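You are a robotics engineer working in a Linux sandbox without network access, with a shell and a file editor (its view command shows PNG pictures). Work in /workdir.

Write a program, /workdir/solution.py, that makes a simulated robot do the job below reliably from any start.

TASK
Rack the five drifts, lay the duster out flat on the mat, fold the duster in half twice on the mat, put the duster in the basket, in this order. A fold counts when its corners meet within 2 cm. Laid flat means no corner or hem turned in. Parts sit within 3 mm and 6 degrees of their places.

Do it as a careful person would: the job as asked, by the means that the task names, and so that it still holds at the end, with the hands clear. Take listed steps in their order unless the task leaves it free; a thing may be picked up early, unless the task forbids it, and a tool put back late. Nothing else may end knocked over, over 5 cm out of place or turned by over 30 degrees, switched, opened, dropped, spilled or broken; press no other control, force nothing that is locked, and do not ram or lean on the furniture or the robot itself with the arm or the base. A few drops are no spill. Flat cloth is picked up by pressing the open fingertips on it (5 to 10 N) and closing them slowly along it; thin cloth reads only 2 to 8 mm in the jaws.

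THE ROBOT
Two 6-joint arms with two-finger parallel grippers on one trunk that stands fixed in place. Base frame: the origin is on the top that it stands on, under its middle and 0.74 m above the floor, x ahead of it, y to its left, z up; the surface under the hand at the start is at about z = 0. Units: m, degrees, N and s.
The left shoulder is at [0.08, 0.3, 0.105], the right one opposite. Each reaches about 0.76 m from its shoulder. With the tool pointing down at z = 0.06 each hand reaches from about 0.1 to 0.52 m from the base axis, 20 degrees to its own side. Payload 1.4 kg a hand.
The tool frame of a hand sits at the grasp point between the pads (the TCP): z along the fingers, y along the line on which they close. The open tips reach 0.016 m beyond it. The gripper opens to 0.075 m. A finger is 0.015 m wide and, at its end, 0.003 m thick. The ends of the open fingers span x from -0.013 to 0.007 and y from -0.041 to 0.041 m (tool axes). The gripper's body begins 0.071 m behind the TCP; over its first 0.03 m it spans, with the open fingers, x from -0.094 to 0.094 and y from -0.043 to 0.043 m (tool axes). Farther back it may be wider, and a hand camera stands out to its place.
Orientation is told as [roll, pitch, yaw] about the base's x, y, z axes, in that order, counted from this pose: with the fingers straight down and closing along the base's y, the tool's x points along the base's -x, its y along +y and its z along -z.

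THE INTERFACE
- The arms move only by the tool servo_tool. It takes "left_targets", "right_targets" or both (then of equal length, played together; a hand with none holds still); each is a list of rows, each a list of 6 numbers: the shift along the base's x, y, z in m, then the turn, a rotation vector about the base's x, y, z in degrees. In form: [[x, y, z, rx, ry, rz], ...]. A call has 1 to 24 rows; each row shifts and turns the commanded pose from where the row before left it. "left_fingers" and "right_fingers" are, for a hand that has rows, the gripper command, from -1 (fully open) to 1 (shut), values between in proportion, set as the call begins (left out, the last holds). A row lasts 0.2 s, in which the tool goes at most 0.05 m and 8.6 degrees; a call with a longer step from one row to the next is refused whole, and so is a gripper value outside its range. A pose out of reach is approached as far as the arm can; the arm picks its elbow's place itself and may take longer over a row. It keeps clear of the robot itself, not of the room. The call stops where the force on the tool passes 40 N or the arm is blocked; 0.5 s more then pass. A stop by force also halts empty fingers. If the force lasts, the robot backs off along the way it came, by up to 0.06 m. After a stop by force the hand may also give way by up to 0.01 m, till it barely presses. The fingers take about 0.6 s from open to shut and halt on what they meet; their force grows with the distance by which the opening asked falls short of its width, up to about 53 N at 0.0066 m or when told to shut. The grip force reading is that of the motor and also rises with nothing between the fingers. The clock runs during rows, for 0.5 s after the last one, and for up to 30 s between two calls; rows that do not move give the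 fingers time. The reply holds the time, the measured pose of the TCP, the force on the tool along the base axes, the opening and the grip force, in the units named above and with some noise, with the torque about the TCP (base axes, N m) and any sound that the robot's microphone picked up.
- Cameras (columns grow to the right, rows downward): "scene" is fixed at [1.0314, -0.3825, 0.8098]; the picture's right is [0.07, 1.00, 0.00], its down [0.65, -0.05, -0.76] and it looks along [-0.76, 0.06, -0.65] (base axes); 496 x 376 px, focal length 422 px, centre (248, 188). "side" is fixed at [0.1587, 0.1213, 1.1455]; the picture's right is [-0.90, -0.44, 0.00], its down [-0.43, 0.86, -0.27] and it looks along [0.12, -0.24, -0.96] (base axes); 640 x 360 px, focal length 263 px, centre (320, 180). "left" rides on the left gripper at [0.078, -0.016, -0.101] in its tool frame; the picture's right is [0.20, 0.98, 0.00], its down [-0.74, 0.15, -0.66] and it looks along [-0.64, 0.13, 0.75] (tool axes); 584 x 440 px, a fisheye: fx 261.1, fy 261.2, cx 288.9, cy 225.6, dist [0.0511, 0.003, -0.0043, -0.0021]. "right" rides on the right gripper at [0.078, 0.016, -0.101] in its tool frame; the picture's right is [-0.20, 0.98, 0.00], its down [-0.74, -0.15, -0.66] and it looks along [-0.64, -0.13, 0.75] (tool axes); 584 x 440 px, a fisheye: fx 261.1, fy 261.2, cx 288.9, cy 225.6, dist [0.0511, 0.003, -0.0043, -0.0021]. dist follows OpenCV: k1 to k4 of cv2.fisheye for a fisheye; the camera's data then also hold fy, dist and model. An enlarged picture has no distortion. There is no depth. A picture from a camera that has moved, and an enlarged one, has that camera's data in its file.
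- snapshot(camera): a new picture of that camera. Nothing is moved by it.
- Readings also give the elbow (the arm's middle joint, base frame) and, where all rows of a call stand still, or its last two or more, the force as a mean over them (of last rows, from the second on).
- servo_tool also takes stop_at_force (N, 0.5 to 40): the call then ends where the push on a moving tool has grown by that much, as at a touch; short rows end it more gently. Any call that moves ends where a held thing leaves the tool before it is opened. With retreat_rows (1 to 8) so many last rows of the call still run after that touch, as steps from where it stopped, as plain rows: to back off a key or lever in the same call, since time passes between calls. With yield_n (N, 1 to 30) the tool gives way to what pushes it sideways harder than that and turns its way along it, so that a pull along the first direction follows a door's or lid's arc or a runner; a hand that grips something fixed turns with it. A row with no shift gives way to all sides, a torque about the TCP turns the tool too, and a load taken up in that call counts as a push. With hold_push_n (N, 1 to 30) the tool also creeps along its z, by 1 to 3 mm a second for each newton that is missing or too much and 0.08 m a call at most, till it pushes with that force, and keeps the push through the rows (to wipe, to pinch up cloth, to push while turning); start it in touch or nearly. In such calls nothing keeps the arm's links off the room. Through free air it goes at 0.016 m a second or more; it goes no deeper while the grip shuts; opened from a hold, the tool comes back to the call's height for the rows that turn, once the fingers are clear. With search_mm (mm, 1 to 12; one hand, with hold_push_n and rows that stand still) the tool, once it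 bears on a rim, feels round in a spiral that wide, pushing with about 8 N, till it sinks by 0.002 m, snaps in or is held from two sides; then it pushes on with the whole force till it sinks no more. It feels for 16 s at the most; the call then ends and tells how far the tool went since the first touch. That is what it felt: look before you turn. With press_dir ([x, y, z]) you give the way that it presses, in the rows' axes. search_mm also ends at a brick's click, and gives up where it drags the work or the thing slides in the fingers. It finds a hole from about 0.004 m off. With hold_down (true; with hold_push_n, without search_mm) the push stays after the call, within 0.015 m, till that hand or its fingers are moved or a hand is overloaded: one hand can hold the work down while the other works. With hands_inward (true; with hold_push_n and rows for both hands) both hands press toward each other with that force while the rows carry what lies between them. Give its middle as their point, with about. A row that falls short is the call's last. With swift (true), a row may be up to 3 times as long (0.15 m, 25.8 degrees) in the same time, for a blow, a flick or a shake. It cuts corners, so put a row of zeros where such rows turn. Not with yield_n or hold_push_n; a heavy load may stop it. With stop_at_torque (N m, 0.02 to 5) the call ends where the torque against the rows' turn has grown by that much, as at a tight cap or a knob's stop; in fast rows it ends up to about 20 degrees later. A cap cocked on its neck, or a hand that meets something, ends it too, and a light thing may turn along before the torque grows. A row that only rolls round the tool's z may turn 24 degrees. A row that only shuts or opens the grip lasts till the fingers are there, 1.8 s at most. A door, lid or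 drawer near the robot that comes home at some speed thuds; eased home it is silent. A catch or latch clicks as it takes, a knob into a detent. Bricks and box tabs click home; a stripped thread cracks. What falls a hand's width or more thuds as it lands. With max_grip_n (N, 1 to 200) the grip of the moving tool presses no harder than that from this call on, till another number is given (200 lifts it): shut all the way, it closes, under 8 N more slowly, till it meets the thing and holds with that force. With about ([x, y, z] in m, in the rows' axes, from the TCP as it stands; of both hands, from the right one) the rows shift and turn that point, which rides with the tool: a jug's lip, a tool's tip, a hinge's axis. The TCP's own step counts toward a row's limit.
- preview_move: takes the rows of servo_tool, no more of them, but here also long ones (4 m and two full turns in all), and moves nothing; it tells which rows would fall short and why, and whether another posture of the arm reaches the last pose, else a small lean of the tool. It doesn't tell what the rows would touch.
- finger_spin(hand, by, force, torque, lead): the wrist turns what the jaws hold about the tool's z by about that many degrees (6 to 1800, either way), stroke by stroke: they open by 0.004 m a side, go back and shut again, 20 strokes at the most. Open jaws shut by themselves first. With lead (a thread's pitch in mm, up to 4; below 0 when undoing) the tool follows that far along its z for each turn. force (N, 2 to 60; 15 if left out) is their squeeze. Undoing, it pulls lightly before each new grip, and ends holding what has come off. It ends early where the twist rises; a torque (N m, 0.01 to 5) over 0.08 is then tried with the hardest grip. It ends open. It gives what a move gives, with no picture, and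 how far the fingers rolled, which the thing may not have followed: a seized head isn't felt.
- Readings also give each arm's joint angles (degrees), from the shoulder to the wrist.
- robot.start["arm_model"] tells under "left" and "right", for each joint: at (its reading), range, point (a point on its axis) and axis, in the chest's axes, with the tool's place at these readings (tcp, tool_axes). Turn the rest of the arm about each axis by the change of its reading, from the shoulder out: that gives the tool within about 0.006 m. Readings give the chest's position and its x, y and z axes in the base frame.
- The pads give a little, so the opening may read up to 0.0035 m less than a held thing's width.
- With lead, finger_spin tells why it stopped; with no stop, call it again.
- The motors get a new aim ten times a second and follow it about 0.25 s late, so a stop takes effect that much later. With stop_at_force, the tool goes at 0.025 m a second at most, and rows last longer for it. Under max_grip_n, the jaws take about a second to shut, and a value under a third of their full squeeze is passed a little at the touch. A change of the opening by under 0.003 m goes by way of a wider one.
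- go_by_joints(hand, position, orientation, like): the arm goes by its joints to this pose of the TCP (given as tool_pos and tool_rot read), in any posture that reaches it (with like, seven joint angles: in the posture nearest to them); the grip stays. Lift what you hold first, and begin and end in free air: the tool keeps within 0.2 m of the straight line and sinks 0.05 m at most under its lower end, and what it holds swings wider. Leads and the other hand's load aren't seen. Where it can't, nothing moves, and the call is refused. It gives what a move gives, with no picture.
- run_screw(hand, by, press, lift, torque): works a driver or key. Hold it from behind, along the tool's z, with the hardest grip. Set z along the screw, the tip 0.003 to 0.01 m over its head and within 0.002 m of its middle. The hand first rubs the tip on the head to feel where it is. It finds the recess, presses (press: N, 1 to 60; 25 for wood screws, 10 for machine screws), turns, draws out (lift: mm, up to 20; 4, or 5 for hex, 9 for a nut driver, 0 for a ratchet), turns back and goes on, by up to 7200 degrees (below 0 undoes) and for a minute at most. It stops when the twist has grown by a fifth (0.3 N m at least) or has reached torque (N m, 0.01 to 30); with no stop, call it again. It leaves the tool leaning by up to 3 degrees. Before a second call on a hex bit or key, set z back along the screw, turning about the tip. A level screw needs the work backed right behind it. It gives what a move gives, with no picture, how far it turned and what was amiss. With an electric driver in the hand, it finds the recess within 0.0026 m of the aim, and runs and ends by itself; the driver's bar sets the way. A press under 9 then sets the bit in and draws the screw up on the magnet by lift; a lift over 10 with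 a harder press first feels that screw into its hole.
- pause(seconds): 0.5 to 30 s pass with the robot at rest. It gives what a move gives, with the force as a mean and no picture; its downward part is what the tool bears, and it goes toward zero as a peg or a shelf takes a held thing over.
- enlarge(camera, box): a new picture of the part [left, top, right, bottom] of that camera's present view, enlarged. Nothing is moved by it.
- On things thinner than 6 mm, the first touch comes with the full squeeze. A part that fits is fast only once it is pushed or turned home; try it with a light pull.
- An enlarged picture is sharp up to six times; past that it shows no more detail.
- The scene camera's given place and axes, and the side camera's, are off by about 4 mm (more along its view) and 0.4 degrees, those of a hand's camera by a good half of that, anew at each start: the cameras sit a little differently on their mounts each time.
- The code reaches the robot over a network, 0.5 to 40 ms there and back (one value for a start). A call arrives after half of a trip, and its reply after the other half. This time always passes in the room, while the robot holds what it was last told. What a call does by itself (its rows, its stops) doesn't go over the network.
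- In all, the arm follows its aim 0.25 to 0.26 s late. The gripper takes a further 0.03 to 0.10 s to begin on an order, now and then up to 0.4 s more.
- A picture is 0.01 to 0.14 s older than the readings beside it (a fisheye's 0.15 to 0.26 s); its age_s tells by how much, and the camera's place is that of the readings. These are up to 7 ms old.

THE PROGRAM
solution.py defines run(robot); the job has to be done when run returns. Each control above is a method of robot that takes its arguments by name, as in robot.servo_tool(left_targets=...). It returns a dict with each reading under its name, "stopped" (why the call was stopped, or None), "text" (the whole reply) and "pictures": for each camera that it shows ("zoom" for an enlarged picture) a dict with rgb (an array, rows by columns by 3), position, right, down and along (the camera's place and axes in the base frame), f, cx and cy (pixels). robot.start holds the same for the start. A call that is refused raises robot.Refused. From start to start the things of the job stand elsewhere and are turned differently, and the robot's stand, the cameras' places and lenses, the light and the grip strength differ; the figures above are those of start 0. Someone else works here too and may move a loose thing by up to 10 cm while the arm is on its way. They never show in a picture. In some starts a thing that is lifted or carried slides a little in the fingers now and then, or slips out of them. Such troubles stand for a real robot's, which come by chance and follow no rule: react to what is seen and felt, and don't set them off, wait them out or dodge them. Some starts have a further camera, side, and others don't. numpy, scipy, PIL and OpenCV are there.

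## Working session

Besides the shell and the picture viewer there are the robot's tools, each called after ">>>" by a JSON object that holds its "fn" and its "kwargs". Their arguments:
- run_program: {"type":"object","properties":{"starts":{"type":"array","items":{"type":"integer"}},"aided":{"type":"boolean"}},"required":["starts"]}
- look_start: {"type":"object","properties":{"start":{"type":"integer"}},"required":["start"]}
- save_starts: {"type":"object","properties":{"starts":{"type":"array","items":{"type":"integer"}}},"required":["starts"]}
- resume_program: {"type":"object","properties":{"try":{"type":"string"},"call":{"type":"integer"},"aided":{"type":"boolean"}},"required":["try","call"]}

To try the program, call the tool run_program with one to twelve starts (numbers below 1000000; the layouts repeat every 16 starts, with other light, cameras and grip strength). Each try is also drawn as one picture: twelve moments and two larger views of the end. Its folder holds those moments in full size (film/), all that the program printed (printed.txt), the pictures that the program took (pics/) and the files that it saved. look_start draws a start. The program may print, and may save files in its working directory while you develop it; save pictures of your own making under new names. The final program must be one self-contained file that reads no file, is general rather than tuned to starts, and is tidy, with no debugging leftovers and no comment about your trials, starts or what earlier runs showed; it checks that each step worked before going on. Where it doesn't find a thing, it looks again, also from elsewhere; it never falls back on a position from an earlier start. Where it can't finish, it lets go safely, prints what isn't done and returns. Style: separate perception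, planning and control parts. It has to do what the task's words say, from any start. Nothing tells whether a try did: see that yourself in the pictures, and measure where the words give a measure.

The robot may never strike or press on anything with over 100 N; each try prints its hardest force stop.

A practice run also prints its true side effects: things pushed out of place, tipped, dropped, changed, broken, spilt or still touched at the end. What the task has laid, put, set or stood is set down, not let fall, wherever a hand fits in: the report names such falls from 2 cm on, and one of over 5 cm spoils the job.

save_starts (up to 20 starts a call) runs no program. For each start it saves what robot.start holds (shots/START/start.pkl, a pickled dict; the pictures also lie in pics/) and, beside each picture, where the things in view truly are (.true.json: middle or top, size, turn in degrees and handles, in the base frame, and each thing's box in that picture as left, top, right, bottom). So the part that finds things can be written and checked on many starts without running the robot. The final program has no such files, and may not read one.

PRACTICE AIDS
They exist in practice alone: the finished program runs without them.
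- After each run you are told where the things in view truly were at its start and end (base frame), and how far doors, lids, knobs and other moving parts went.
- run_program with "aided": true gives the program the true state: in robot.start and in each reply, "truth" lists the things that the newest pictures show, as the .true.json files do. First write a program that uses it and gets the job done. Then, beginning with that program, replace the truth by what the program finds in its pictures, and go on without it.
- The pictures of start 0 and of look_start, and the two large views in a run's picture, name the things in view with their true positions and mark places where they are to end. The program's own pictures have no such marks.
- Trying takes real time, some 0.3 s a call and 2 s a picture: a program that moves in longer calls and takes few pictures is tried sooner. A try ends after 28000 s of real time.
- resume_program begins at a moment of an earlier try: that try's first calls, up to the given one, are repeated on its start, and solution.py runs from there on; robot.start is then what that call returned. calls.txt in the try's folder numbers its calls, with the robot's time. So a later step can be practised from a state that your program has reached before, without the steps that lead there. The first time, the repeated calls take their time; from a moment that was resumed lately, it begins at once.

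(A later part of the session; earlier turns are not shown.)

```bash
cd /workdir && cat src/45_duster.py src/60_paths.py src/62_drift_plans.py
```

```text
# ======================================================================================
# Perception: the duster
# ======================================================================================

DUSTER_SIDE = 0.305
CLOTH_LEVEL = MAT_TOP + 0.002
TIP_RADIUS = 0.035
NECK_WIDTH = 0.06


def is_duster(rgb):
    return (yellowness(rgb) > 0.27) & (greenness(rgb) < 0.02)


def duster_mask(views, places, z, witnesses=1):
    """Where at level z enough views show the duster, and none shows the mat or the table."""
    seen = bare = 0
    for view in views:
        rgb, shown = view.look_up(at_height(places, z))
        seen, bare = seen + (shown & is_duster(rgb)), bare + (shown & ~is_duster(rgb) & (rgb[..., 0] < 150))
    return (seen >= witnesses) & (bare == 0)


class Tip(NamedTuple):
    """A point where the outline sticks out. Cloth covers a quarter of a disc round a right-angled one."""
    point: np.ndarray
    inward: np.ndarray
    cover: float = 0.5
    rim_index: int = 0


class Outline:
    """The duster as seen from above."""

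    def __init__(self, chart, mask):
        self.chart, self.mask = chart, mask
        self.cells = chart.places()[mask]
        self.middle = self.cells.mean(axis=0)
        self.area = len(self.cells) * (chart.cell / DUSTER_SIDE) ** 2
        pixels = max(cv2.findContours(mask.astype(np.uint8), cv2.RETR_EXTERNAL, cv2.CHAIN_APPROX_NONE)[0], key=len)[:, 0]
        self.rim = chart.place(pixels)
        disc = length(Chart.around(np.zeros(2), TIP_RADIUS, chart.cell).places()) < TIP_RADIUS
        cover = read_at(mean_over(mask, disc), pixels) + np.linspace(0, 1e-5, len(pixels))
        sharpest = (cover == ndimage.minimum_filter1d(cover, int(0.07 / chart.cell), mode="wrap")) & (cover < 0.46)
        self.tips = [Tip(self.rim[i], self.inward_at(self.rim[i]), cover[i], i) for i in np.flatnonzero(sharpest)]

    def inward_at(self, point):
        return unit(self.cells[length(self.cells - point) < 1.3 * TIP_RADIUS].mean(axis=0) - point)

    def rim_between(self, first, second):
        """The shorter stretch of the rim from one tip to another."""
        steps = int(wrap(second.rim_index - first.rim_index, len(self.rim)))
        return self.rim.take(first.rim_index + np.sign(steps) * np.arange(abs(steps) + 1), axis=0, mode="wrap")

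    def bend_between(self, first, second):
        """How far the rim strays from the straight line between two tips."""
        return np.abs((self.rim_between(first, second) - first.point) @ across(unit(second.point - first.point))).max()

    def corners(self):
        """Where lines fitted to four sides of the rim meet: near right, far right, far left, near left."""
        centre, size, yaw = cv2.minAreaRect((1000 * self.rim).astype(np.float32))
        normals = heading(wrap(yaw, 90) + np.array([180, 270, 0, 90]))
        reach = self.rim @ normals.T
        side = (reach - np.percentile(reach, 90, axis=0)).argmax(axis=1)
        lines = []
        for index, normal in enumerate(normals):
            along, out = self.rim[side == index] @ across(normal), reach[side == index, index]
            slope, level = least_squares(lambda x: x[0] * along + x[1] - out, [0.0, np.median(out)], loss="soft_l1", f_scale=0.001).x
            lines.append([*(normal - slope * across(normal)), -level])
        crossings = np.cross(lines, np.roll(lines, -1, axis=0))
        return crossings[:, :2] / crossings[:, 2:]

    def sides(self):
        """The width and the length of the smallest rectangle round the outline."""
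        return np.sort(cv2.minAreaRect((1000 * self.rim).astype(np.float32))[1]) / 1000

    def tip_towards(self, outward):
        index = np.argmax(self.rim @ heading(outward))
        return min(self.tips, key=lambda tip: abs(wrap(tip.rim_index - index, len(self.rim))))

    def neck(self, outward):
        """Where the corner that points to this bearing is just narrow enough to lie between the open jaws."""
        corner = Frame(self.rim[np.argmax(self.rim @ heading(outward))], outward)
        cells = corner.to_local(self.cells[length(self.cells - corner.centre) < 0.075])
        for depth in np.arange(0.038, 0.012, -0.002):
            row = cells[np.abs(cells[:, 0] + depth) < 0.002, 1]
            if len(row) and np.ptp(row) < NECK_WIDTH:
                break
        return Frame(corner.to_base([-depth, (row.min(initial=0) + row.max(initial=0)) / 2]), outward)


def cloth_chart(mat):
    return Chart(mat.frame.centre - [0.27, 0.36], mat.frame.centre + [0.27, 0.62], 0.0015)


def find_duster(views, mat, rack):
    """The duster's outline in these views, or None."""
    chart = cloth_chart(mat)
    places = chart.places()
    mask = duster_mask(views, places, CLOTH_LEVEL)
    for z in (0.012, 0.02):
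        mask |= duster_mask(views, places, z, witnesses=3)
    mask &= (rack.beyond(places) > 0.012) & (places[..., 0] < mat.table_rim)
    mask = ndimage.binary_opening(ndimage.binary_fill_holes(ndimage.binary_closing(mask, iterations=2)))
    labels, count = ndimage.label(mask)
    sizes = np.bincount(labels[mask], minlength=1)
    return Outline(chart, labels == sizes.argmax()) if sizes.max() * chart.cell ** 2 > 0.004 else None


def has_moved(before, after, mat):
    """Whether the duster has left one place for another between two views of a fixed camera."""
    places = at_height(cloth_chart(mat).places()[::2, ::2], CLOTH_LEVEL)
    (then, shown_then), (now, shown_now) = before.look_up(places), after.look_up(places)
    change = (shown_then & shown_now) * (1 * is_duster(now) - is_duster(then))
    return all(ndimage.binary_erosion(change == sign).sum() > 25 for sign in (-1, 1))


def cloth_left_at(neck, views):
    """Whether the views show cloth on the mat where this neck was."""
    places = neck.to_base(Chart(np.array([-0.015, -0.025]), np.array([0.01, 0.025]), 0.0015).places())
    return duster_mask(views, places, CLOTH_LEVEL).mean() > 0.3


def is_spread(outline):
    """Whether the outline is a full square with sharp corners and straight hems."""
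    corners = [tip for tip in outline.tips if tip.cover < 0.33]
    if len(corners) != 4:
        return False
    points = np.array([tip.point for tip in corners])
    return (length(points - np.roll(points, 1, axis=0)).min() > 0.285 and length(points[:2] - points[2:]).min() > 0.405
            and max(map(outline.bend_between, corners, corners[1:] + corners[:1])) < 0.015)


def is_halved(outline):
    width, long_side = outline.sides()
    return width < 0.185 and 0.28 < long_side < 0.34 and outline.area > 0.4


def is_quartered(outline):
    return outline.sides()[1] < 0.19 and outline.area > 0.19


# ======================================================================================
# Planning: paths
# ======================================================================================

JOINT_SPARE = 7.0
BODY_SPARE, ARM_SPARE, AXIS_SPARE = 0.028, 0.038, 0.07
SWING_POSES = 12


def hardship(hand, poses):
    """Zero for poses that the arm takes with room to spare; grows with what is missing."""
    return (np.maximum(JOINT_SPARE - joint_room(hand, poses), 0.0)
            + 400 * np.maximum(BODY_SPARE - gap_to_body(hand, poses), 0.0)
            + 200 * np.maximum(AXIS_SPARE - length(poses.at(WRIST_IN_TOOL)[..., :2] - FOOT[hand]), 0.0))


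def crowding(poses):
    """Zero where the two arms, at these poses, have room between them; grows with what is missing."""
    return 400 * np.maximum(ARM_SPARE - gap_between_arms(poses), 0.0)


def shifted(poses, shift):
    return {hand: pose.moved(shift) for hand, pose in poses.items()}


def holding_pose(hand, tip, axes):
    """The pose that puts the fingertips at `tip`, as near to the given axes as the arm can take it."""
    lean, towards, twist = box_points(range(0, 90, 6), range(0, 360, 30), range(-90, 91, 15)).T
    options = Pose.placing(TIP, tip, leaning(lean, towards + arm_bearing(hand, tip)) @ turn(column(twist) * UP) @ axes)
    return options.item(np.argmin(30 * hardship(hand, options) + lean + 0.7 * np.abs(twist)))


def within_reach(hand, pose, spare=JOINT_SPARE - 1):
    """The pose with the fingers leant away from the shoulder, no more than the arm needs to get there."""
    options = Pose.placing(TIP, pose.at(TIP), leaning(np.arange(100.0), arm_bearing(hand, pose.position)) @ pose.axes)
    return options.item(np.argmax(np.minimum(joint_room(hand, options), spare) - 0.02 * np.arange(100)))


def straight(hand, *poses, count=8):
    """Poses along the straight lines from the first pose through the others."""
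    return [within_reach(hand, start.changed(share * start.step_to(end)))
            for start, end in zip(poses, poses[1:]) for share in np.arange(1, count + 1) / count]


def steered(paths, resting):
    """The paths with the tools turned about their fingertips, smoothly and no more than is needed for room.

    A hand without a path stays at its pose in `resting`.
    """
    stacks = {hand: Pose.stacked(path) for hand, path in paths.items()}
    count = len(next(iter(paths.values())))

    def turned(x):
        return {hand: Pose.placing(TIP, stack.at(TIP), turn(turns) @ stack.axes)
                for (hand, stack), turns in zip(stacks.items(), x.reshape(count, -1, 3).swapaxes(0, 1))}

    def misfit(x):
        poses, turns = {**resting, **turned(x)}, x.reshape(count, -1)
        lacks = np.stack([crowding(poses), *(hardship(hand, poses[hand]) for hand in paths)], axis=1)
        return np.hstack([15 * lacks, 0.5 * turns, 2 * np.diff(turns, axis=0, prepend=0)]).ravel()

    x = np.zeros(3 * count * len(paths))
    if misfit(x).max() > 10:
        links = np.kron(np.eye(count) + np.eye(count, k=-1), np.ones((1 + 7 * len(paths), 3 * len(paths))))
        x = least_squares(misfit, x, jac_sparsity=links, x_scale=20.0, ftol=1e-3, max_nfev=25).x
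    return {hand: [stack.item(i) for i in range(count)] for hand, stack in turned(x).items()}


def swing(hand, start, end, other):
    """Poses along a curve of the joints from start to end that keeps clear of the body and the other arm.

    `other` is the pose of the other hand. The fingertips stay as high as at the lower end.
    """
    first, last = joint_angles(hand, start), joint_angles(hand, end)
    floor = min(start.at(TIP)[2], end.at(TIP)[2]) - 0.005
    share = column(np.linspace(0, 1, SWING_POSES + 1)[1:-1])
    bows = np.random.default_rng(0).normal(size=(200, 1, 6)) * np.linspace(0, 50, 200)[:, None, None]
    for tried in (bows[:1], bows):
        courses = first + share * (last - first) + 4 * share * (1 - share) * tried
        poses = tool_pose(hand, np.clip(courses, JOINT_LOW + JOINT_SPARE, JOINT_HIGH - JOINT_SPARE))
        room = np.min([gap_to_body(hand, poses) - BODY_SPARE, poses.at(TIP)[..., 2] - floor,
                       gap_between_arms({hand: poses, OTHER[hand]: other}) - ARM_SPARE], axis=0)
        missing = np.maximum(-room, 0.0).sum(axis=1)
        if missing[0] < 0.005:
            break
    best = np.argmin(3000 * missing + length(tried[:, 0]))
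    return [poses.item((best, i)) for i in range(len(share))] + [end]


def swings(starts, goals):
    """Moves, each a path for one hand or both, that take the hands from `starts` to `goals` without meeting."""
    plans = []
    for order in itertools.permutations(goals):
        poses, paths, room = dict(starts), {}, ARM_SPARE
        for hand in order:
            paths[hand] = swing(hand, starts[hand], goals[hand], poses[OTHER[hand]])
            room = min(room, gap_between_arms({**poses, hand: Pose.stacked(paths[hand])}).min())
            poses[hand] = goals[hand]
        if len(paths) == 1 or gap_between_arms({hand: Pose.stacked(paths[hand]) for hand in HANDS}).min() > ARM_SPARE:
            return [paths]
        plans.append((room, [{hand: paths[hand]} for hand in order]))
    return max(plans, key=lambda plan: plan[0])[1]


def timed(courses, speed):
    """For each hand's course of joint angles, the angles after each row of a move that starts and ends gently."""
    def resampled(course, shares):
        return np.stack([np.interp(shares, np.linspace(0, 1, len(course)), joint) for joint in course.T], axis=1)

    shares = np.linspace(0, 1, 200)
    times = []
    for hand, course in courses.items():
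        angles = resampled(course, shares)
        steps = tool_pose(hand, angles[:-1]).step_to(tool_pose(hand, angles[1:]))
        times += [length(steps[:, :3]) / speed, length(steps[:, 3:]) / 40.0, np.abs(np.diff(angles, axis=0)).max(axis=1) / 60.0]
    clock = np.append(0.0, np.cumsum(np.max(times, axis=0) + 1e-6))
    for count in itertools.count(2):
        pace = np.minimum(np.minimum(np.arange(1, count + 1) / 2, np.arange(count, 0, -1) ** 1.5 / 8), 1.0)
        if 0.2 * pace.sum() >= clock[-1]:
            moments = np.interp(np.cumsum(pace) / pace.sum() * clock[-1], clock, shares)
            return {hand: resampled(course, moments) for hand, course in courses.items()}


# ======================================================================================
# Planning: how to hold a drift
# ======================================================================================

GRIP_BELOW_HEAD = 0.011
WIDE_MARGIN, NARROW_MARGIN = 0.02, 0.01
WANTED_CLEARANCE = 0.012
SLANTS_TO_RACK, SLANT_TO_STAND = (-8, 38), 60


def obstacles(drifts, rack):
    """Balls (x, y, z, radius) that stand for these drifts and the rack's tubes."""
    balls = [[*(drift.centre + share * (DRIFT_LENGTH / 2 - 0.7 * drift.radius) * drift.axis), drift.radius]
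             for drift in drifts for share in (-0.5, 0.3, 1.0)]
    tubes = [[*rack.socket(i), rack.LIP - 0.8 * bore - 0.003, bore + rack.WALL] for i, bore in enumerate(rack.BORES)]
    return np.array(balls + tubes)


def clearance(hand, poses, opening, balls):
    """The room between the hand, at each of these poses, and the balls or the table."""
    parts = hand_parts(opening)[:3] + camera_parts(hand)[:1]
    local = np.vstack([points_within(corners, count) for corners, count in zip(parts, (9, 9, 4, 3))])
    points = poses.position[:, None] + local @ np.swapaxes(poses.axes, -1, -2)
    gaps = [length(points - ball[:3]).min(axis=1) - ball[3] for ball in balls]
    return np.min(gaps + [(points[..., 2] + np.where(local[:, 2] > 0, 0.011, 0.004)).min(axis=1)], axis=0)


def awkwardness(hand, poses, opening, balls):
    """Zero where the hand can come down to these poses with room to spare."""
    cost = 30 * hardship(hand, poses) + 10 * hardship(hand, poses.moved(0.04 * UP))
    easy = cost < cost.min() + 400
    lacking = 1000 * np.maximum(WANTED_CLEARANCE - clearance(hand, poses.item(easy), opening, balls), 0.0)
    cost[easy] += 3 * lacking + lacking ** 2
    return np.where(easy, cost, np.inf)


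def sideways(hand, poses):
    """How far the jaws are turned from the way that the arm points."""
    return np.abs(wrap(bearing(poses.axes[..., 1]) - 90 - arm_bearing(hand, poses.position)))


def slant(held):
    """The lean of the fingers when the drift that they hold, given in tool axes, is upright."""
    return np.degrees(np.arctan2(-held.axis[0], -held.axis[2]))


def bringing(start, end):
    """The shortest turn that takes one direction to another."""
    return Rotation.align_vectors([end], [start])[0].as_matrix()


def grasp_for(hand, drift, balls):
    """The best grasp of a drift: its cost, its pose, and the drift with its head at the end that is held."""
    pads = np.array([-0.003, 0.0, np.interp(drift.centre[2], (0.008, 0.018), (0.012, 0.005))])
    slants = range(0, 46, 3) if drift.axis[2] > 0.99 else (-90, -72, -55, -40, -20, 0, 15, 30, 42, 55, 72, 90)
    yaw, lean, _ = box_points(range(0, 360, 10), slants, (0,)).T
    further_moves = ((lean < SLANTS_TO_RACK[0]) | (lean > SLANTS_TO_RACK[1])) + 2.0 * (np.abs(lean) > SLANT_TO_STAND)
    grasps = []
    for way in [drift] if drift.axis[2] > 0.5 else [drift, drift.end_for_end()]:
        axes = bringing(UP, way.axis) @ attitude(yaw + bearing(way.axis), lean)
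        below_head = np.where(np.abs(lean) > SLANT_TO_STAND, DRIFT_LENGTH * (0.5 - 0.3 * way.axis[2]), GRIP_BELOW_HEAD)
        options = Pose.placing(pads, way.head - column(below_head) * way.axis, axes)
        cost = (awkwardness(hand, options, 2 * drift.radius + WIDE_MARGIN, balls) + 0.2 * sideways(hand, options)
                + np.abs(lean) + 60 * further_moves)
        grasps.append((cost.min(), options.item(cost.argmin()), way))
    return min(grasps, key=lambda grasp: grasp[0])


def best_of(hand, options, held, balls):
    cost = awkwardness(hand, options, 2 * held.radius + NARROW_MARGIN, balls) + 0.2 * sideways(hand, options)
    return options.item(cost.argmin())


def standing_pose(hand, held, foot, balls):
    """The best pose that stands a drift, given in tool axes, with its foot at this point."""
    axes = attitude(np.arange(0, 360, 5), np.full(72, np.clip(slant(held), -49, 49)))
    return best_of(hand, Pose.placing(held.foot, foot, axes), held, balls)


def plumbed(pose, held, foot):
    """The pose nearest to this one that has the held drift exactly upright, with its foot at this point."""
    return Pose.placing(held.foot, foot, bringing(pose.axes @ held.axis, UP) @ pose.axes)


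def regrasp_pose(hand, held, rack, balls):
    """A pose that leaves a drift beside the rack for a better grasp: upright, or else lying across the arm."""
    spots = rack.frame.to_base(box_points(np.arange(-0.04, 0.17, 0.02), np.arange(-0.2, 0.07, 0.02), (0,)))
    room = np.minimum((length(spots[:, None] - balls[:, :2]) - balls[:, 3]).min(axis=1), rack.beyond(spots) + 0.01)
    spot = spots[np.argmax(5 * np.minimum(room, 0.06) - length(spots - FOOT[hand]))]
    if abs(slant(held)) <= SLANT_TO_STAND:
        return standing_pose(hand, held, at_height(spot, 0.0), balls)
    axes = attitude(arm_bearing(hand, spot) + np.array([-100, 100]), np.full(2, wrap(slant(held) - 90, 180)))
    return best_of(hand, Pose.placing(held.centre, at_height(spot, held.radius), axes), held, balls)


def overlooking(hand, towards):
    """A pose from which the hand's camera overlooks the table at this bearing from the arm's foot."""
    return within_reach(hand, Pose(at_height(FOOT[hand] + 0.33 * heading(towards), 0.2), attitude(towards, 20.0)))


def clamped(loose):
    """A drift, given in tool axes, as it sits once the jaws have shut on it."""
    return Drift(loose.index, loose.centre * [1, 0, 1], unit(loose.axis * [1, 0, 1]))
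```

```bash
cd /workdir && cat src/70_control.py src/80_racking.py src/90_run.py
```

```text
# ======================================================================================
# Control
# ======================================================================================

FAST, SLOW, CREEP = 0.2, 0.1, 0.03
TRAVEL_HEIGHT = 0.1
JOINT_LAG = np.array([0.35, 1.15, 1.15, 1.1, 0.8, 0.8])


class Arm:
    """One arm: what it reads, where it truly is, and how far each joint's command leads its reading."""

    def __init__(self, hand, reply):
        self.hand = hand
        self.error = ArmError(hand)
        self.lag = JOINT_LAG.copy()
        self.lead = np.zeros(6)
        self.free = True
        self.take_readings(reply)

    def take_readings(self, reply):
        axes = Rotation.from_euler("xyz", reply[f"{self.hand}_tool_rot"], degrees=True).as_matrix() @ FINGERS_DOWN
        self.read = Pose(np.array(reply[f"{self.hand}_tool_pos"]), axes)
        self.angles = joint_angles(self.hand, self.read)
        self.opening = reply[f"{self.hand}_grip_width"]

    @property
    def pose(self):
        return self.read.changed(self.error.of_tool(self.read))

    def angles_for(self, pose):
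        """What the joints read when the tool truly is at this pose."""
        read = pose
        for _ in range(3):
            read = pose.changed(-self.error.of_tool(read))
        return np.clip(joint_angles(self.hand, within_reach(self.hand, read, 3.0)), JOINT_LOW + 2, JOINT_HIGH - 3)

    def commands_for(self, course):
        """The joint commands, from the present one on, that lead the joints along a course in spite of friction."""
        lead, commands = self.lead, [self.angles + self.lead]
        for angles, change in zip(course, np.diff(course, axis=0, prepend=[self.angles])):
            lead = np.clip(lead + 60 * change * np.abs(change), -self.lag, self.lag)
            commands.append(angles + lead)
        return np.array(commands)

    def note_move(self, reply, command, free):
        """Takes in the reply to a move that ended at this command. Moves through free air show how great the lags are."""
        before, lead_before = self.angles, self.lead
        self.take_readings(reply)
        self.error.forget_play(np.abs(self.angles - before))
        lead = np.zeros(6) if reply["stopped"] else command - self.angles
        if free and self.free:
            turned_back = (lead * lead_before < -0.2 * self.lag ** 2) & ((self.angles - before) * lead > 0.1 * self.lag)
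            self.lag = np.clip(self.lag + 0.4 * turned_back * (np.abs(lead) - self.lag), 0.6 * JOINT_LAG, 1.4 * JOINT_LAG)
        self.lead, self.free = np.clip(lead, -self.lag, self.lag) if free else lead, free


class Rig:
    """The robot, moved in true poses and giving pictures that are tied to the table."""

    def __init__(self, robot):
        self.robot = robot
        self.arms = {hand: Arm(hand, robot.start) for hand in HANDS}
        self.fixed = {name: View(picture) for name, picture in robot.start["pictures"].items() if name not in HANDS}
        self.slab = None

    def pose(self, hand):
        return self.arms[hand].pose

    def poses(self):
        return {hand: self.pose(hand) for hand in HANDS}

    def opening(self, hand):
        return self.arms[hand].opening

    def servo(self, rows, opening, **options):
        """Sends each hand's rows; `opening` is None, one width for all of these hands or a width for each."""
        for hand in rows:
            options[f"{hand}_targets"] = np.asarray(rows[hand], float).tolist()
            if opening is not None:
                width = opening[hand] if isinstance(opening, dict) else opening
                options[f"{hand}_fingers"] = float(np.clip(1 - 2 * width / JAW_SPAN, -1, 1))
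        return self.robot.servo_tool(**options)

    def move(self, paths, speed=FAST, opening=None, free=True, **options):
        """Takes each hand through its poses, to end in free air or in touch. Returns whether the move ran to its end."""
        courses = {hand: np.array([self.arms[hand].angles, *map(self.arms[hand].angles_for, path)])
                   for hand, path in paths.items()}
        commands = {hand: self.arms[hand].commands_for(course) for hand, course in timed(courses, speed).items()}
        commands = in_short_rows(commands)
        for first in range(0, len(next(iter(commands.values()))) - 1, 24):
            part = {hand: angles[first:first + 25] for hand, angles in commands.items()}
            reply = self.servo({hand: rows_along(hand, angles) for hand, angles in part.items()}, opening, **options)
            short = re.search(r"out of reach.*?row (\d+)", reply["text"])
            for hand, angles in part.items():
                self.arms[hand].note_move(reply, angles[int(short[1]) if short else -1], free and not short)
            if reply["stopped"] or short:
                return False
        return True

    def line(self, *stations, speed=SLOW, **options):
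        """Takes the hands straight from station to station, each a pose for every hand that moves."""
        now = self.poses()
        paths = {hand: straight(hand, now[hand], *(station[hand] for station in stations), count=2 + 6 // len(stations))
                 for hand in stations[0]}
        paths = steered(paths, now)
        room = gap_between_arms({**now, **{hand: Pose.stacked(path) for hand, path in paths.items()}}).min()
        return room > min(ARM_SPARE / 3, gap_between_arms(now) - 0.005) and self.move(paths, speed, **options)

    def travel(self, goals, opening=None):
        """Takes the hands to their goals, over all that lies on the table."""
        def raised(poses):
            return {hand: within_reach(hand, pose.moved(max(TRAVEL_HEIGHT - pose.at(TIP)[2], 0.0) * UP))
                    for hand, pose in poses.items()}

        now = self.poses()
        above_now, above_goals = raised({hand: now[hand] for hand in goals}), raised(goals)
        return all(self.move({hand: straight(hand, now[hand], above_now[hand], count=3) + path
                              + straight(hand, above_goals[hand], goals[hand], count=3)
                              for hand, path in paths.items()}, opening=opening)
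                   for paths in swings({**now, **above_now}, above_goals))

    def settle(self, goals, within=0.002, tries=3):
        """Corrects what is left between the hands, in free air, and their goals."""
        for _ in range(tries):
            off = {hand: [goal] for hand, goal in goals.items() if length(goal.at(TIP) - self.pose(hand).at(TIP)) > within}
            if not off:
                break
            self.move(off, CREEP)

    def hold(self, hands, rows=1, opening=None, **options):
        """Keeps the hands' commands as they are for some rows, as for the fingers to move."""
        reply = self.servo({hand: np.zeros((rows, 6)) for hand in hands}, opening, **options)
        for hand in hands:
            self.arms[hand].take_readings(reply)

    def tie_to(self, slab):
        """Has all further pictures tied to this slab, or to none."""
        self.slab = slab
        for arm in self.arms.values():
            arm.error.loosen()

    def view(self, camera, picture):
        view = View(picture)
        view.hide(TRUNK_PARTS)
        for hand, arm in self.arms.items():
            view.hide(arm_parts(hand, arm.read if hand == camera else arm.pose, arm.opening, hand != camera))
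        if camera in HANDS:
            self.arms[camera].error.learn(view, self.arms[camera].read, self.slab)
        elif self.slab:
            tie(view, self.slab, view.position, np.zeros(6), np.diag(np.repeat([0.008, 1.1], 3) ** 2))
        return view

    def look(self, camera):
        return self.view(camera, self.robot.snapshot(camera=camera)["pictures"][camera])

    def look_closer(self, camera, point, radius):
        """An enlarged view of what lies within `radius` of a point."""
        whole = self.look(camera) if camera in HANDS else self.fixed[camera]
        size = np.array(whole.clear.shape[::-1])
        pixels = whole.project(point + at_height(radius * heading(np.arange(0, 360, 30)), 0.0))
        half = min((np.ptp(pixels, axis=0) / size).max(), 1.0) * size / 2
        middle = np.clip((pixels.min(axis=0) + pixels.max(axis=0)) / 2, half, size - half)
        box = np.append(middle - half, middle + half).round().astype(int).tolist()
        return self.view(camera, self.robot.enlarge(camera=camera, box=box)["pictures"]["zoom"])


def rows_along(hand, angles):
    return tool_pose(hand, angles[:-1]).step_to(tool_pose(hand, angles[1:]))


def in_short_rows(commands):
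    """Each hand's joint commands, with more put in wherever a row would be too long for the robot."""
    rows = np.array([rows_along(hand, angles) for hand, angles in commands.items()])
    pieces = 1 + np.maximum(length(rows[..., :3]) / 0.049, length(rows[..., 3:]) / 8.4).max(axis=0).astype(int)
    return {hand: np.vstack([angles[:1], *(np.linspace(a, b, n + 1)[1:] for a, b, n in zip(angles, angles[1:], pieces))])
            for hand, angles in commands.items()}


# ======================================================================================
# The job: racking the drifts
# ======================================================================================


class Mishap(Exception):
    """A step did not work as planned; the job lets go, looks again and goes on."""


class GiveUp(Exception):
    """The job cannot be finished."""


def need(result, trouble):
    if not result:
        raise Mishap(trouble)
    return result


def search_for(rig, kind, middle, reach, bearings):
    """Finds a slab within `reach` of a place, moving the right arm to look from elsewhere; ties the rig to it."""
    rig.tie_to(None)
    chart = Chart.around(middle, reach, np.clip(kind.size.max() / 80, 0.003, 0.005))
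    for towards in bearings:
        rig.travel({RIGHT: overlooking(RIGHT, towards)}, opening=JAW_SPAN)
        for camera in [*rig.fixed, RIGHT]:
            view = rig.look(camera) if camera in HANDS else rig.look_closer(camera, at_height(middle, 0.0), reach)
            slab = find_slab(kind, view, chart)
            if slab:
                rig.tie_to(slab)
                return slab
    raise GiveUp(f"the {kind.__name__.lower()} was not found")


class Racking:
    """Puts each drift in the tube of its width, with the right hand."""

    def __init__(self, rig, rack):
        self.rig, self.rack = rig, rack
        self.drifts = {}
        self.held = None

    def run(self):
        failures = np.zeros(len(DRIFT_WIDTHS))
        for _ in range(24):
            self.survey()
            if self.rack.filled.all():
                return
            grasps = [grasp_for(RIGHT, self.drifts[i], self.balls(i)) for i in np.flatnonzero(~self.rack.filled)]
            _, grasp, drift = min(grasps, key=lambda grasp: grasp[0] + 40 * failures[grasp[2].index])
            try:
                self.pick_up(drift, grasp)
                if SLANTS_TO_RACK[0] - 3 < slant(self.held) < SLANTS_TO_RACK[1] + 3:
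                    self.insert()
            except Mishap as mishap:
                print(f"The {DRIFT_NAMES[drift.index]} drift: {mishap}.")
                failures[drift.index] += 1
            self.put_aside()
        raise GiveUp("not all the drifts would go in")

    def seated(self, index):
        return Drift(index, at_height(self.rack.socket(index), self.rack.top + DRIFT_LENGTH / 2), UP)

    def balls(self, index):
        return obstacles([drift for i, drift in self.drifts.items() if i != index], self.rack)

    def survey(self):
        """Finds all the drifts, looking from more sides for as long as one of them is in doubt."""
        rig, rack, paints, support = self.rig, self.rack, [], {}
        middle = at_height(rack.frame.to_base([0.07, 0.0]), 0.02)
        for aside, reach in ((-20, 0.22), (20, 0.22), (0, 0.3), (45, 0.35), (-40, 0.35)):
            rig.travel({RIGHT: overlooking(RIGHT, arm_bearing(RIGHT, rack.frame.centre) + aside)}, opening=JAW_SPAN)
            paints += map(Paints, [rig.look(RIGHT), *(rig.look_closer(camera, middle, reach) for camera in rig.fixed)])
            for index in [i for i in range(len(DRIFT_WIDTHS)) if support.get(i, 0) < 1.5]:
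                rack.filled[index] = is_there(self.seated(index), paints)
                support[index], self.drifts[index] = (np.inf, self.seated(index)) if rack.filled[index] else find_drift(index, paints)
            if min(support.values()) >= 1.5:
                return
        if min(support.values()) < 0.7:
            raise GiveUp(f"the {DRIFT_NAMES[min(support, key=support.get)]} drift was not found")

    def holding(self):
        return self.held is not None and abs(self.rig.opening(RIGHT) - 2 * self.held.radius + 0.001) < 0.004

    def between_fingers(self, drift, doubt):
        """Where a drift that is near its expected place between the fingers is, in tool axes, or None."""
        view = self.rig.look_closer(RIGHT, drift.centre, 0.05)
        view.clear[:] = 1
        seen = fitted(drift, Paints(view), doubt, 0.006)
        return seen and seen.in_tool(self.rig.pose(RIGHT))

    def pick_up(self, drift, grasp):
        rig, width = self.rig, 2 * drift.radius
        need(rig.travel({RIGHT: within_reach(RIGHT, grasp.moved(0.045 * UP))}, opening=width + 0.035), "the way was blocked")
        doubt = (0.008, 0.003, 0.5) if drift.axis[2] == 1 else (0.005, 0.008, 6.0)
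        seen = need(fitted(drift, Paints(rig.look(RIGHT)), doubt, 0.01), "it is not where it was")
        if drift.axis[2] < 0.5:
            _, grasp, seen = grasp_for(RIGHT, at_rest(seen), self.balls(drift.index))
        else:
            grasp = grasp.moved(seen.centre - drift.centre)
        near = {RIGHT: within_reach(RIGHT, grasp.moved(0.028 * UP))}
        rig.line(near, opening=width + WIDE_MARGIN)
        rig.settle(near, within=0.003, tries=2)
        need(rig.line({RIGHT: grasp}, speed=2 * CREEP if drift.axis[2] > 0.9 else CREEP, free=False), "the hand met something")
        rig.hold([RIGHT], opening=0.0)
        self.held = clamped(seen.in_tool(rig.pose(RIGHT)))
        need(self.holding(), "the fingers missed it")
        self.held = self.between_fingers(self.held.in_base(rig.pose(RIGHT)), (0.002, 0.001, 1.0)) or self.held

    def insert(self):
        """Lowers the held drift into its tube; where it meets the lip, lifts it and aims anew."""
        rig, rack = self.rig, self.rack
        floor = at_height(rack.socket(self.held.index), rack.top)
        seat, depth = standing_pose(RIGHT, self.held, floor, self.balls(self.held.index)), rack.LIP - rack.top
        need(rig.travel({RIGHT: seat.moved((depth + 0.022) * UP)}) and self.holding(), "it did not get to the rack")
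        forward = unit(at_height(across(seat.axes[:, 1]), 0.0))
        for allowance in (0.0, 0.0, 0.0025, -0.0025):
            self.held = self.between_fingers(self.held.in_base(rig.pose(RIGHT)), (0.0012, 0.003, 2.0)) or self.held
            seat = plumbed(seat, self.held, floor + allowance * forward)
            rig.move({RIGHT: [seat.moved((depth + 0.011) * UP)]}, CREEP)
            rig.look(RIGHT)
            rig.settle({RIGHT: seat.moved((depth + 0.005) * UP)}, within=0.0015)
            rig.line({RIGHT: seat}, speed=CREEP, free=False)
            need(self.holding(), "it slipped out of the fingers")
            if self.held.in_base(rig.pose(RIGHT)).foot[2] < rack.LIP - 0.007:
                rack.filled[self.held.index] = True
                self.let_go()
                return
            rig.line({RIGHT: seat.moved((depth + 0.018) * UP)})
        raise Mishap("it would not go into its tube")

    def put_aside(self):
        """Sets down a drift that is still held, and leaves the hand open and clear."""
        if self.holding():
            pose = regrasp_pose(RIGHT, self.held, self.rack, self.balls(self.held.index))
            self.rig.travel({RIGHT: pose.moved(0.03 * UP)})
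            self.rig.look(RIGHT)
            self.rig.line({RIGHT: pose.moved(-0.003 * UP)}, speed=CREEP, free=False)
        if self.held:
            self.let_go()

    def let_go(self):
        self.rig.hold([RIGHT], opening=min(max(2 * self.held.radius, self.rig.opening(RIGHT)) + 0.014, JAW_SPAN))
        self.rig.line({RIGHT: self.rig.pose(RIGHT).moved(0.04 * UP)})
        self.held = None


# ======================================================================================
# The job as a whole
# ======================================================================================


def run(robot):
    rig, undone = Rig(robot), {"racking the drifts": "not begun", "putting the duster away": "not begun"}
    rack = search_for(rig, Rack, FOOT[RIGHT] + [0.18, -0.3], 0.24, (-88, -40, -65))
```

```bash
cd /workdir && cat src/64_cloth_plans.py
```

```text
# ======================================================================================
# Planning: how to hold and lay the duster
# ======================================================================================

LOOKOUT = {RIGHT: [-47, -40, 112, 79, 74, 105], LEFT: [43, 0, 70, 65, 57, 58]}
STROKE_YAW = {RIGHT: 0.0, LEFT: -90.0}
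RELEASE_HEIGHT = 0.012
# For the point midway between the hands: x and y from the flat duster's place, z, and the fingers' forward lean.
COURSES = {
    "diagonal": [(0.176, -0.01, 0.245, 0), (0.146, -0.01, 0.2, 0), (0.066, -0.01, 0.15, 0), (-0.054, -0.01, 0.05, 0), (-0.104, -0.01, RELEASE_HEIGHT, 0)],
    "edge": [(-0.084, -0.01, 0.31, 0), (-0.064, -0.01, 0.28, 0), (0.04, 0.0, 0.21, 0), (0.16, 0.01, 0.07, 0), (0.2, 0.01, 0.015, 0)],
    "rim": [(-0.064, -0.01, 0.32, 0), (-0.044, -0.01, 0.295, 0), (0.086, 0.0, 0.225, 0), (0.226, 0.015, 0.07, 0), (0.266, 0.02, 0.015, 0)],
    "fold": [(0.18, 0.0, 0.15, 0), (0.165, 0.0, 0.125, 10), (0.1, 0.0, 0.09, 20), (0.02, 0.0, 0.04, 30), (-0.005, 0.0, RELEASE_HEIGHT, 30)],
}
TRAIL_START, TRAIL_BEARING = np.array([0.21, 0.05]), -155.0


def lookout(hand, mat):
    """A pose from which the hand's camera overlooks the mat."""
    aside = mat.frame.centre[1] - FOOT[RIGHT][1] + 0.02 if hand == LEFT else 0.0
    return tool_pose(hand, LOOKOUT[hand]).moved(np.array([0.0, aside, 0.0]))


def flat_place(mat):
    """Where the duster is to lie flat: at the mat's far edge, ahead of the right arm's foot."""
    play = (mat.size - DUSTER_SIDE) / 2 - [0.004, 0.012]
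    return np.clip(FOOT[RIGHT] + [1.0, 0.035], mat.frame.centre - play, mat.frame.centre + play)


class Grip(NamedTuple):
    """How a hand pinches the cloth at a tip of its outline."""
    tip: Tip
    pose: Pose
    opening: float
    cost: float

    @property
    def yaw(self):
        return bearing(self.pose.axes[:, 1]) - 90

    @property
    def spot(self):
        return self.pose.at(TIP)[:2]


def grip_at(hand, tip, other, aim):
    """The best pinch at a tip: where the arm can, and always at a straight side, the jaws close along the rim.

    `other` is the other hand's pose; `aim` is the yaw that suits the move to come.
    """
    off, lean, _ = box_points(range(0, 360, 10 if tip.cover < 0.5 else 180), range(-20, 41, 5), (0,)).T
    yaw, askew = bearing(tip.inward) + off, np.abs(wrap(off, 180)) / 90
    spots = tip.point + column(0.022 + 0.009 * askew) * tip.inward
    options = Pose.placing(TIP, at_height(spots, CLOTH_LEVEL + 0.0001 * np.abs(lean)), attitude(yaw, lean))
    cost = (30 * (hardship(hand, options) + hardship(hand, options.moved(0.03 * UP)) + crowding({hand: options, OTHER[hand]: other}))
            + 70 * askew + 0.7 * np.abs(lean) + 0.1 * sideways(hand, options) + 0.3 * np.abs(wrap(yaw - aim)))
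    best = cost.argmin()
    return Grip(tip, options.item(best), 0.055 + 0.017 * askew[best], cost[best])


def grips_at(tips, mat, aims):
    """The best pinches of both hands at once, each at its tip."""
    pairs = []
    for first, second in (HANDS, HANDS[::-1]):
        grip = grip_at(first, tips[first], lookout(second, mat).moved(UP), aims[first])
        pairs.append({first: grip, second: grip_at(second, tips[second], grip.pose, aims[second])})
    return min(pairs, key=cost_of)


def cost_of(grips):
    return sum(grip.cost for grip in grips.values())


def holding_at(hand, xy, z, yaw, lean=0.0, towards=0.0):
    return holding_pose(hand, at_height(xy, z), leaning(lean, towards) @ attitude(yaw))


def set_lower(hand, pose, z):
    """The pose that has the fingertips no higher than z, and the hand upright enough to keep off the table."""
    lean = np.degrees(np.arccos(np.clip(-pose.axes[2, 2], -1, 1)))
    return holding_pose(hand, np.minimum(pose.at(TIP), [np.inf, np.inf, z]), leaning(min(30 - lean, 0), bearing(pose.axes[:, 2])) @ pose.axes)


class Move(NamedTuple):
    """A way to move the duster: pinches, then stretches of stations, each a pose for every hand that holds."""
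    kind: str
    grips: dict
    stretches: list


def tip_to_draw(outline, passed_over, mat, basket, random):
    """The tip that is most likely a corner and can be pinched, unless it is near the point to be passed over."""
    def doubt(tip):
        hindered = (max(0.16 - length(tip.point - FOOT[RIGHT]), 0.0) + max(tip.point[0] - mat.table_rim + 0.03, 0.0)
                    + max(0.045 - abs(basket.beyond(tip.point + 0.022 * tip.inward)), 0.0))
        return (tip.cover - 0.5 * length(tip.point - outline.middle) + 0.02 * random.normal()
                + 0.3 * (length(tip.point - passed_over) < 0.08) + 10 * hindered)

    return min([*outline.tips, Tip(outline.middle, unit(FOOT[RIGHT] - outline.middle))], key=doubt)


def drawing_out(tip, mat):
    """The move that hangs the duster from one tip and trails it across the mat, which draws out the opposite corner."""
    start, end = mat.frame.centre + [0.15, -0.33], mat.frame.centre + [0.01, 0.17]
    yaw = max(bearing(start - end), arm_bearing(RIGHT, end) - 100)
    grip = grip_at(RIGHT, tip, lookout(LEFT, mat), bearing(tip.inward))
    above = (grip.spot + mat.frame.centre + [0.15, -0.1]) / 2
    up = [(above, 0.25, yaw + wrap(grip.yaw - yaw) / 2), (start + [0.0, 0.1], 0.42, yaw), (start, 0.45, yaw)]
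    down = [(start + share * (end - start), z, yaw) for share, z in ((0.08, 0.37), (0.45, 0.16), (0.85, 0.04), (1.0, RELEASE_HEIGHT))]
    return Move("tip", {RIGHT: grip}, [[{RIGHT: holding_at(RIGHT, *station)} for station in way] for way in (up, down)])


def swivel_for(left, right):
    """The turn that brings two points side by side before the robot."""
    return wrap(90 - bearing(left - right))


def laying(kind, grips, span, mat):
    """The move that hangs the duster between both hands and trails it onto the mat along the course of its kind."""
    left, right = grips[LEFT].spot, grips[RIGHT].spot
    swivel, middle, apart = swivel_for(left, right), (left + right) / 2, length(left - right)

    def station(centre, z, lean=0.0, share=1.0):
        half = heading(90 - (1 - share) * swivel) * min(span, apart + share * (span - apart)) / 2
        return {hand: holding_at(hand, centre - MIRROR[hand] * half, z, grip.yaw + share * swivel, lean) for hand, grip in grips.items()}

    top, *rest = np.array(COURSES[kind]) + np.append(flat_place(mat), [0, 0])
    up = [station(middle + share * (top[:2] - middle), rise * top[2], 0.0, share) for share, rise in ((0.2, 0.45), (0.6, 0.85), (1.0, 1.0))]
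    return Move(kind, grips, [up, [station(point[:2], *point[2:]) for point in rest]])


def best_grips(pairs, mat):
    """The best pinches at one of these pairs of tips, each given as left, right and an extra cost; or None."""
    options = []
    for left, right, extra in pairs:
        swivel = swivel_for(left.point, right.point)
        if abs(swivel) < 70 and max(left.point[0], right.point[0]) < mat.table_rim - 0.01:
            grips = grips_at({LEFT: left, RIGHT: right}, mat, {LEFT: -60 - swivel, RIGHT: -30 - swivel})
            if cost_of(grips) < 250:
                options.append((cost_of(grips) + extra, grips))
    return min(options, key=lambda option: option[0], default=(0, None))[1]


def span_of(grips):
    return length(grips[LEFT].spot - grips[RIGHT].spot)


def laying_by_diagonal(outline, mat):
    """The move that lays the duster as a triangle, held by two opposite corners, or None."""
    grips = best_grips([(left, right, 0) for left, right in itertools.permutations(outline.tips, 2)
                        if length(left.point - right.point) > 0.365 and max(left.cover, right.cover) < 0.36], mat)
    return grips and laying("diagonal", grips, min(span_of(grips) + 0.015, 0.385), mat)


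def laying_by_edge(outline, mat):
    """The move that opens a triangle, held by one of its ends and by the upper layer at its apex, or None."""
    def upper_layer(tip, other):
        return tip._replace(point=tip.point + 0.011 * (tip.cover > other.cover) * tip.inward)

    pairs = []
    for left, right in itertools.permutations(outline.tips, 2):
        bend, misfit = outline.bend_between(left, right), length(left.point - right.point) - DUSTER_SIDE
        if -0.05 < misfit < 0.025 and max(left.cover, right.cover) < 0.34 and bend < 0.025:
            pairs.append((upper_layer(left, right), upper_layer(right, left), 4000 * bend + 2000 * abs(misfit)))
    grips = best_grips(pairs, mat)
    return grips and laying("edge", grips, min(span_of(grips) + 0.003, 0.265), mat)


def laying_over_rim(outline, mat):
    """The move that takes an open duster by its near corners and leaves them hanging over the table's rim, or None."""
    left, right = outline.tip_towards(135), outline.tip_towards(-135)
    grips = best_grips([(left, right, 0)], mat) if 0.2 < length(left.point - right.point) < 0.33 else None
    return grips and laying("rim", grips, min(span_of(grips) + 0.003, 0.272), mat)


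def pressing(spots):
    """The poses in which these hands press their shut fingertips on the cloth, each at its spot."""
    return {hand: holding_at(hand, spot, CLOTH_LEVEL, STROKE_YAW[hand]) for hand, spot in spots.items()}


def stroke_spots(left, right):
    """Where the hands press on a duster whose near corners are at these points."""
    along = unit(left - right)
    return {hand: corner - 0.045 * across(along) + 0.025 * MIRROR[hand] * along for hand, corner in zip(HANDS, (left, right))}


def first_fold(outline, mat):
    """The move that lifts a flat duster by the middles of two sides and lays the halves that hang down on each other."""
    corners = outline.corners()
    right, left = corners[:2].mean(axis=0), corners[2:].mean(axis=0)
    grips = grips_at({LEFT: Tip(left, unit(right - left)), RIGHT: Tip(right, unit(left - right))}, mat, {LEFT: -90, RIGHT: -90})
    return laying("fold", grips, span_of(grips), mat)


def rim_balls(basket):
    return np.insert(at_height(rectangle_rim(basket.frame, basket.size, 12)[0], basket.top - 0.01), 3, 0.015, axis=1)


def at_neck(neck):
    """The pose in which the right hand's fingertips stand on the mat at both sides of a neck."""
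    return within_reach(RIGHT, Pose.placing(TIP, at_height(neck.centre, CLOTH_LEVEL), attitude(neck.yaw)))


def making_way(xy, right, basket):
    """The pose in which the left hand goes on holding the crease at xy and leaves most room for the right hand."""
    lean, towards, yaw = box_points(range(35, 61, 5), range(-70, 1, 10), range(-120, -89, 10)).T
    options = Pose.placing(TIP, at_height(xy, 0.022), leaning(lean, towards) @ attitude(yaw, 0 * yaw))
    cost = (awkwardness(LEFT, options, 0.0, rim_balls(basket)) + 0.5 * (lean - yaw)
            - 5000 * np.minimum(gap_between_arms({LEFT: options, RIGHT: right}), ARM_SPARE + 0.006))
    return options.item(cost.argmin())


def holding_end(right, apart, z):
    """The station in which the hands hold the end of the halved duster, with the left one at `apart` from the right one."""
    towards = bearing(-apart)
    return {LEFT: holding_at(LEFT, right + apart, z, towards - 90, 35, towards),
            RIGHT: holding_at(RIGHT, right, z, towards + 50, 15, towards + 180)}


def trailing_end(left, right, span, mat):
    """Stretches that hang the halved duster by the end held at these points, and trail its other end over the mat."""
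    start, swivel = flat_place(mat) + TRAIL_START, wrap(TRAIL_BEARING - 90 - bearing(left - right))

    def station(xy, z, share=1.0):
        return holding_end(xy, span * heading(TRAIL_BEARING - 90 - (1 - share) * swivel), z)

    return [[station(right + way * (start - right), z, share) for way, z, share in ((0.2, 0.14, 0.4), (0.6, 0.27, 0.8), (1, 0.305, 1))],
            [station(start + way * heading(TRAIL_BEARING), z) for way, z in ((0.015, 0.27), (0.135, 0.2), (0.275, 0.14))]]


def doubling_back(neck, span):
    """Stations that bring the held end back over the trailed end, whose open corner has this neck."""
    apart = span * heading(TRAIL_BEARING - 84)
    return [holding_end(neck.centre + way * heading(TRAIL_BEARING), apart, z) for way, z in ((0.125, 0.125), (0.055, 0.09), (0.012, 0.04), (0.008, 0.022))]


def stowing(neck, basket):
    """Stations that draw the folded duster, held at this neck, over the basket's rim and along a diagonal of it."""
    outward = 115 + wrap(basket.frame.yaw + 45 - 115, 90)
    along = [(-0.2, 0.11), (-0.1, 0.11), (0.0, 0.085), (0.07, 0.05), (0.088, 0.022)]
    first = neck.centre + 0.07 * heading(neck.yaw + 45)
    return ([{RIGHT: holding_at(RIGHT, first, 0.08, neck.yaw + 40)}]
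            + [{RIGHT: holding_at(RIGHT, basket.frame.centre + way * heading(outward), z, outward)} for way, z in along])
```

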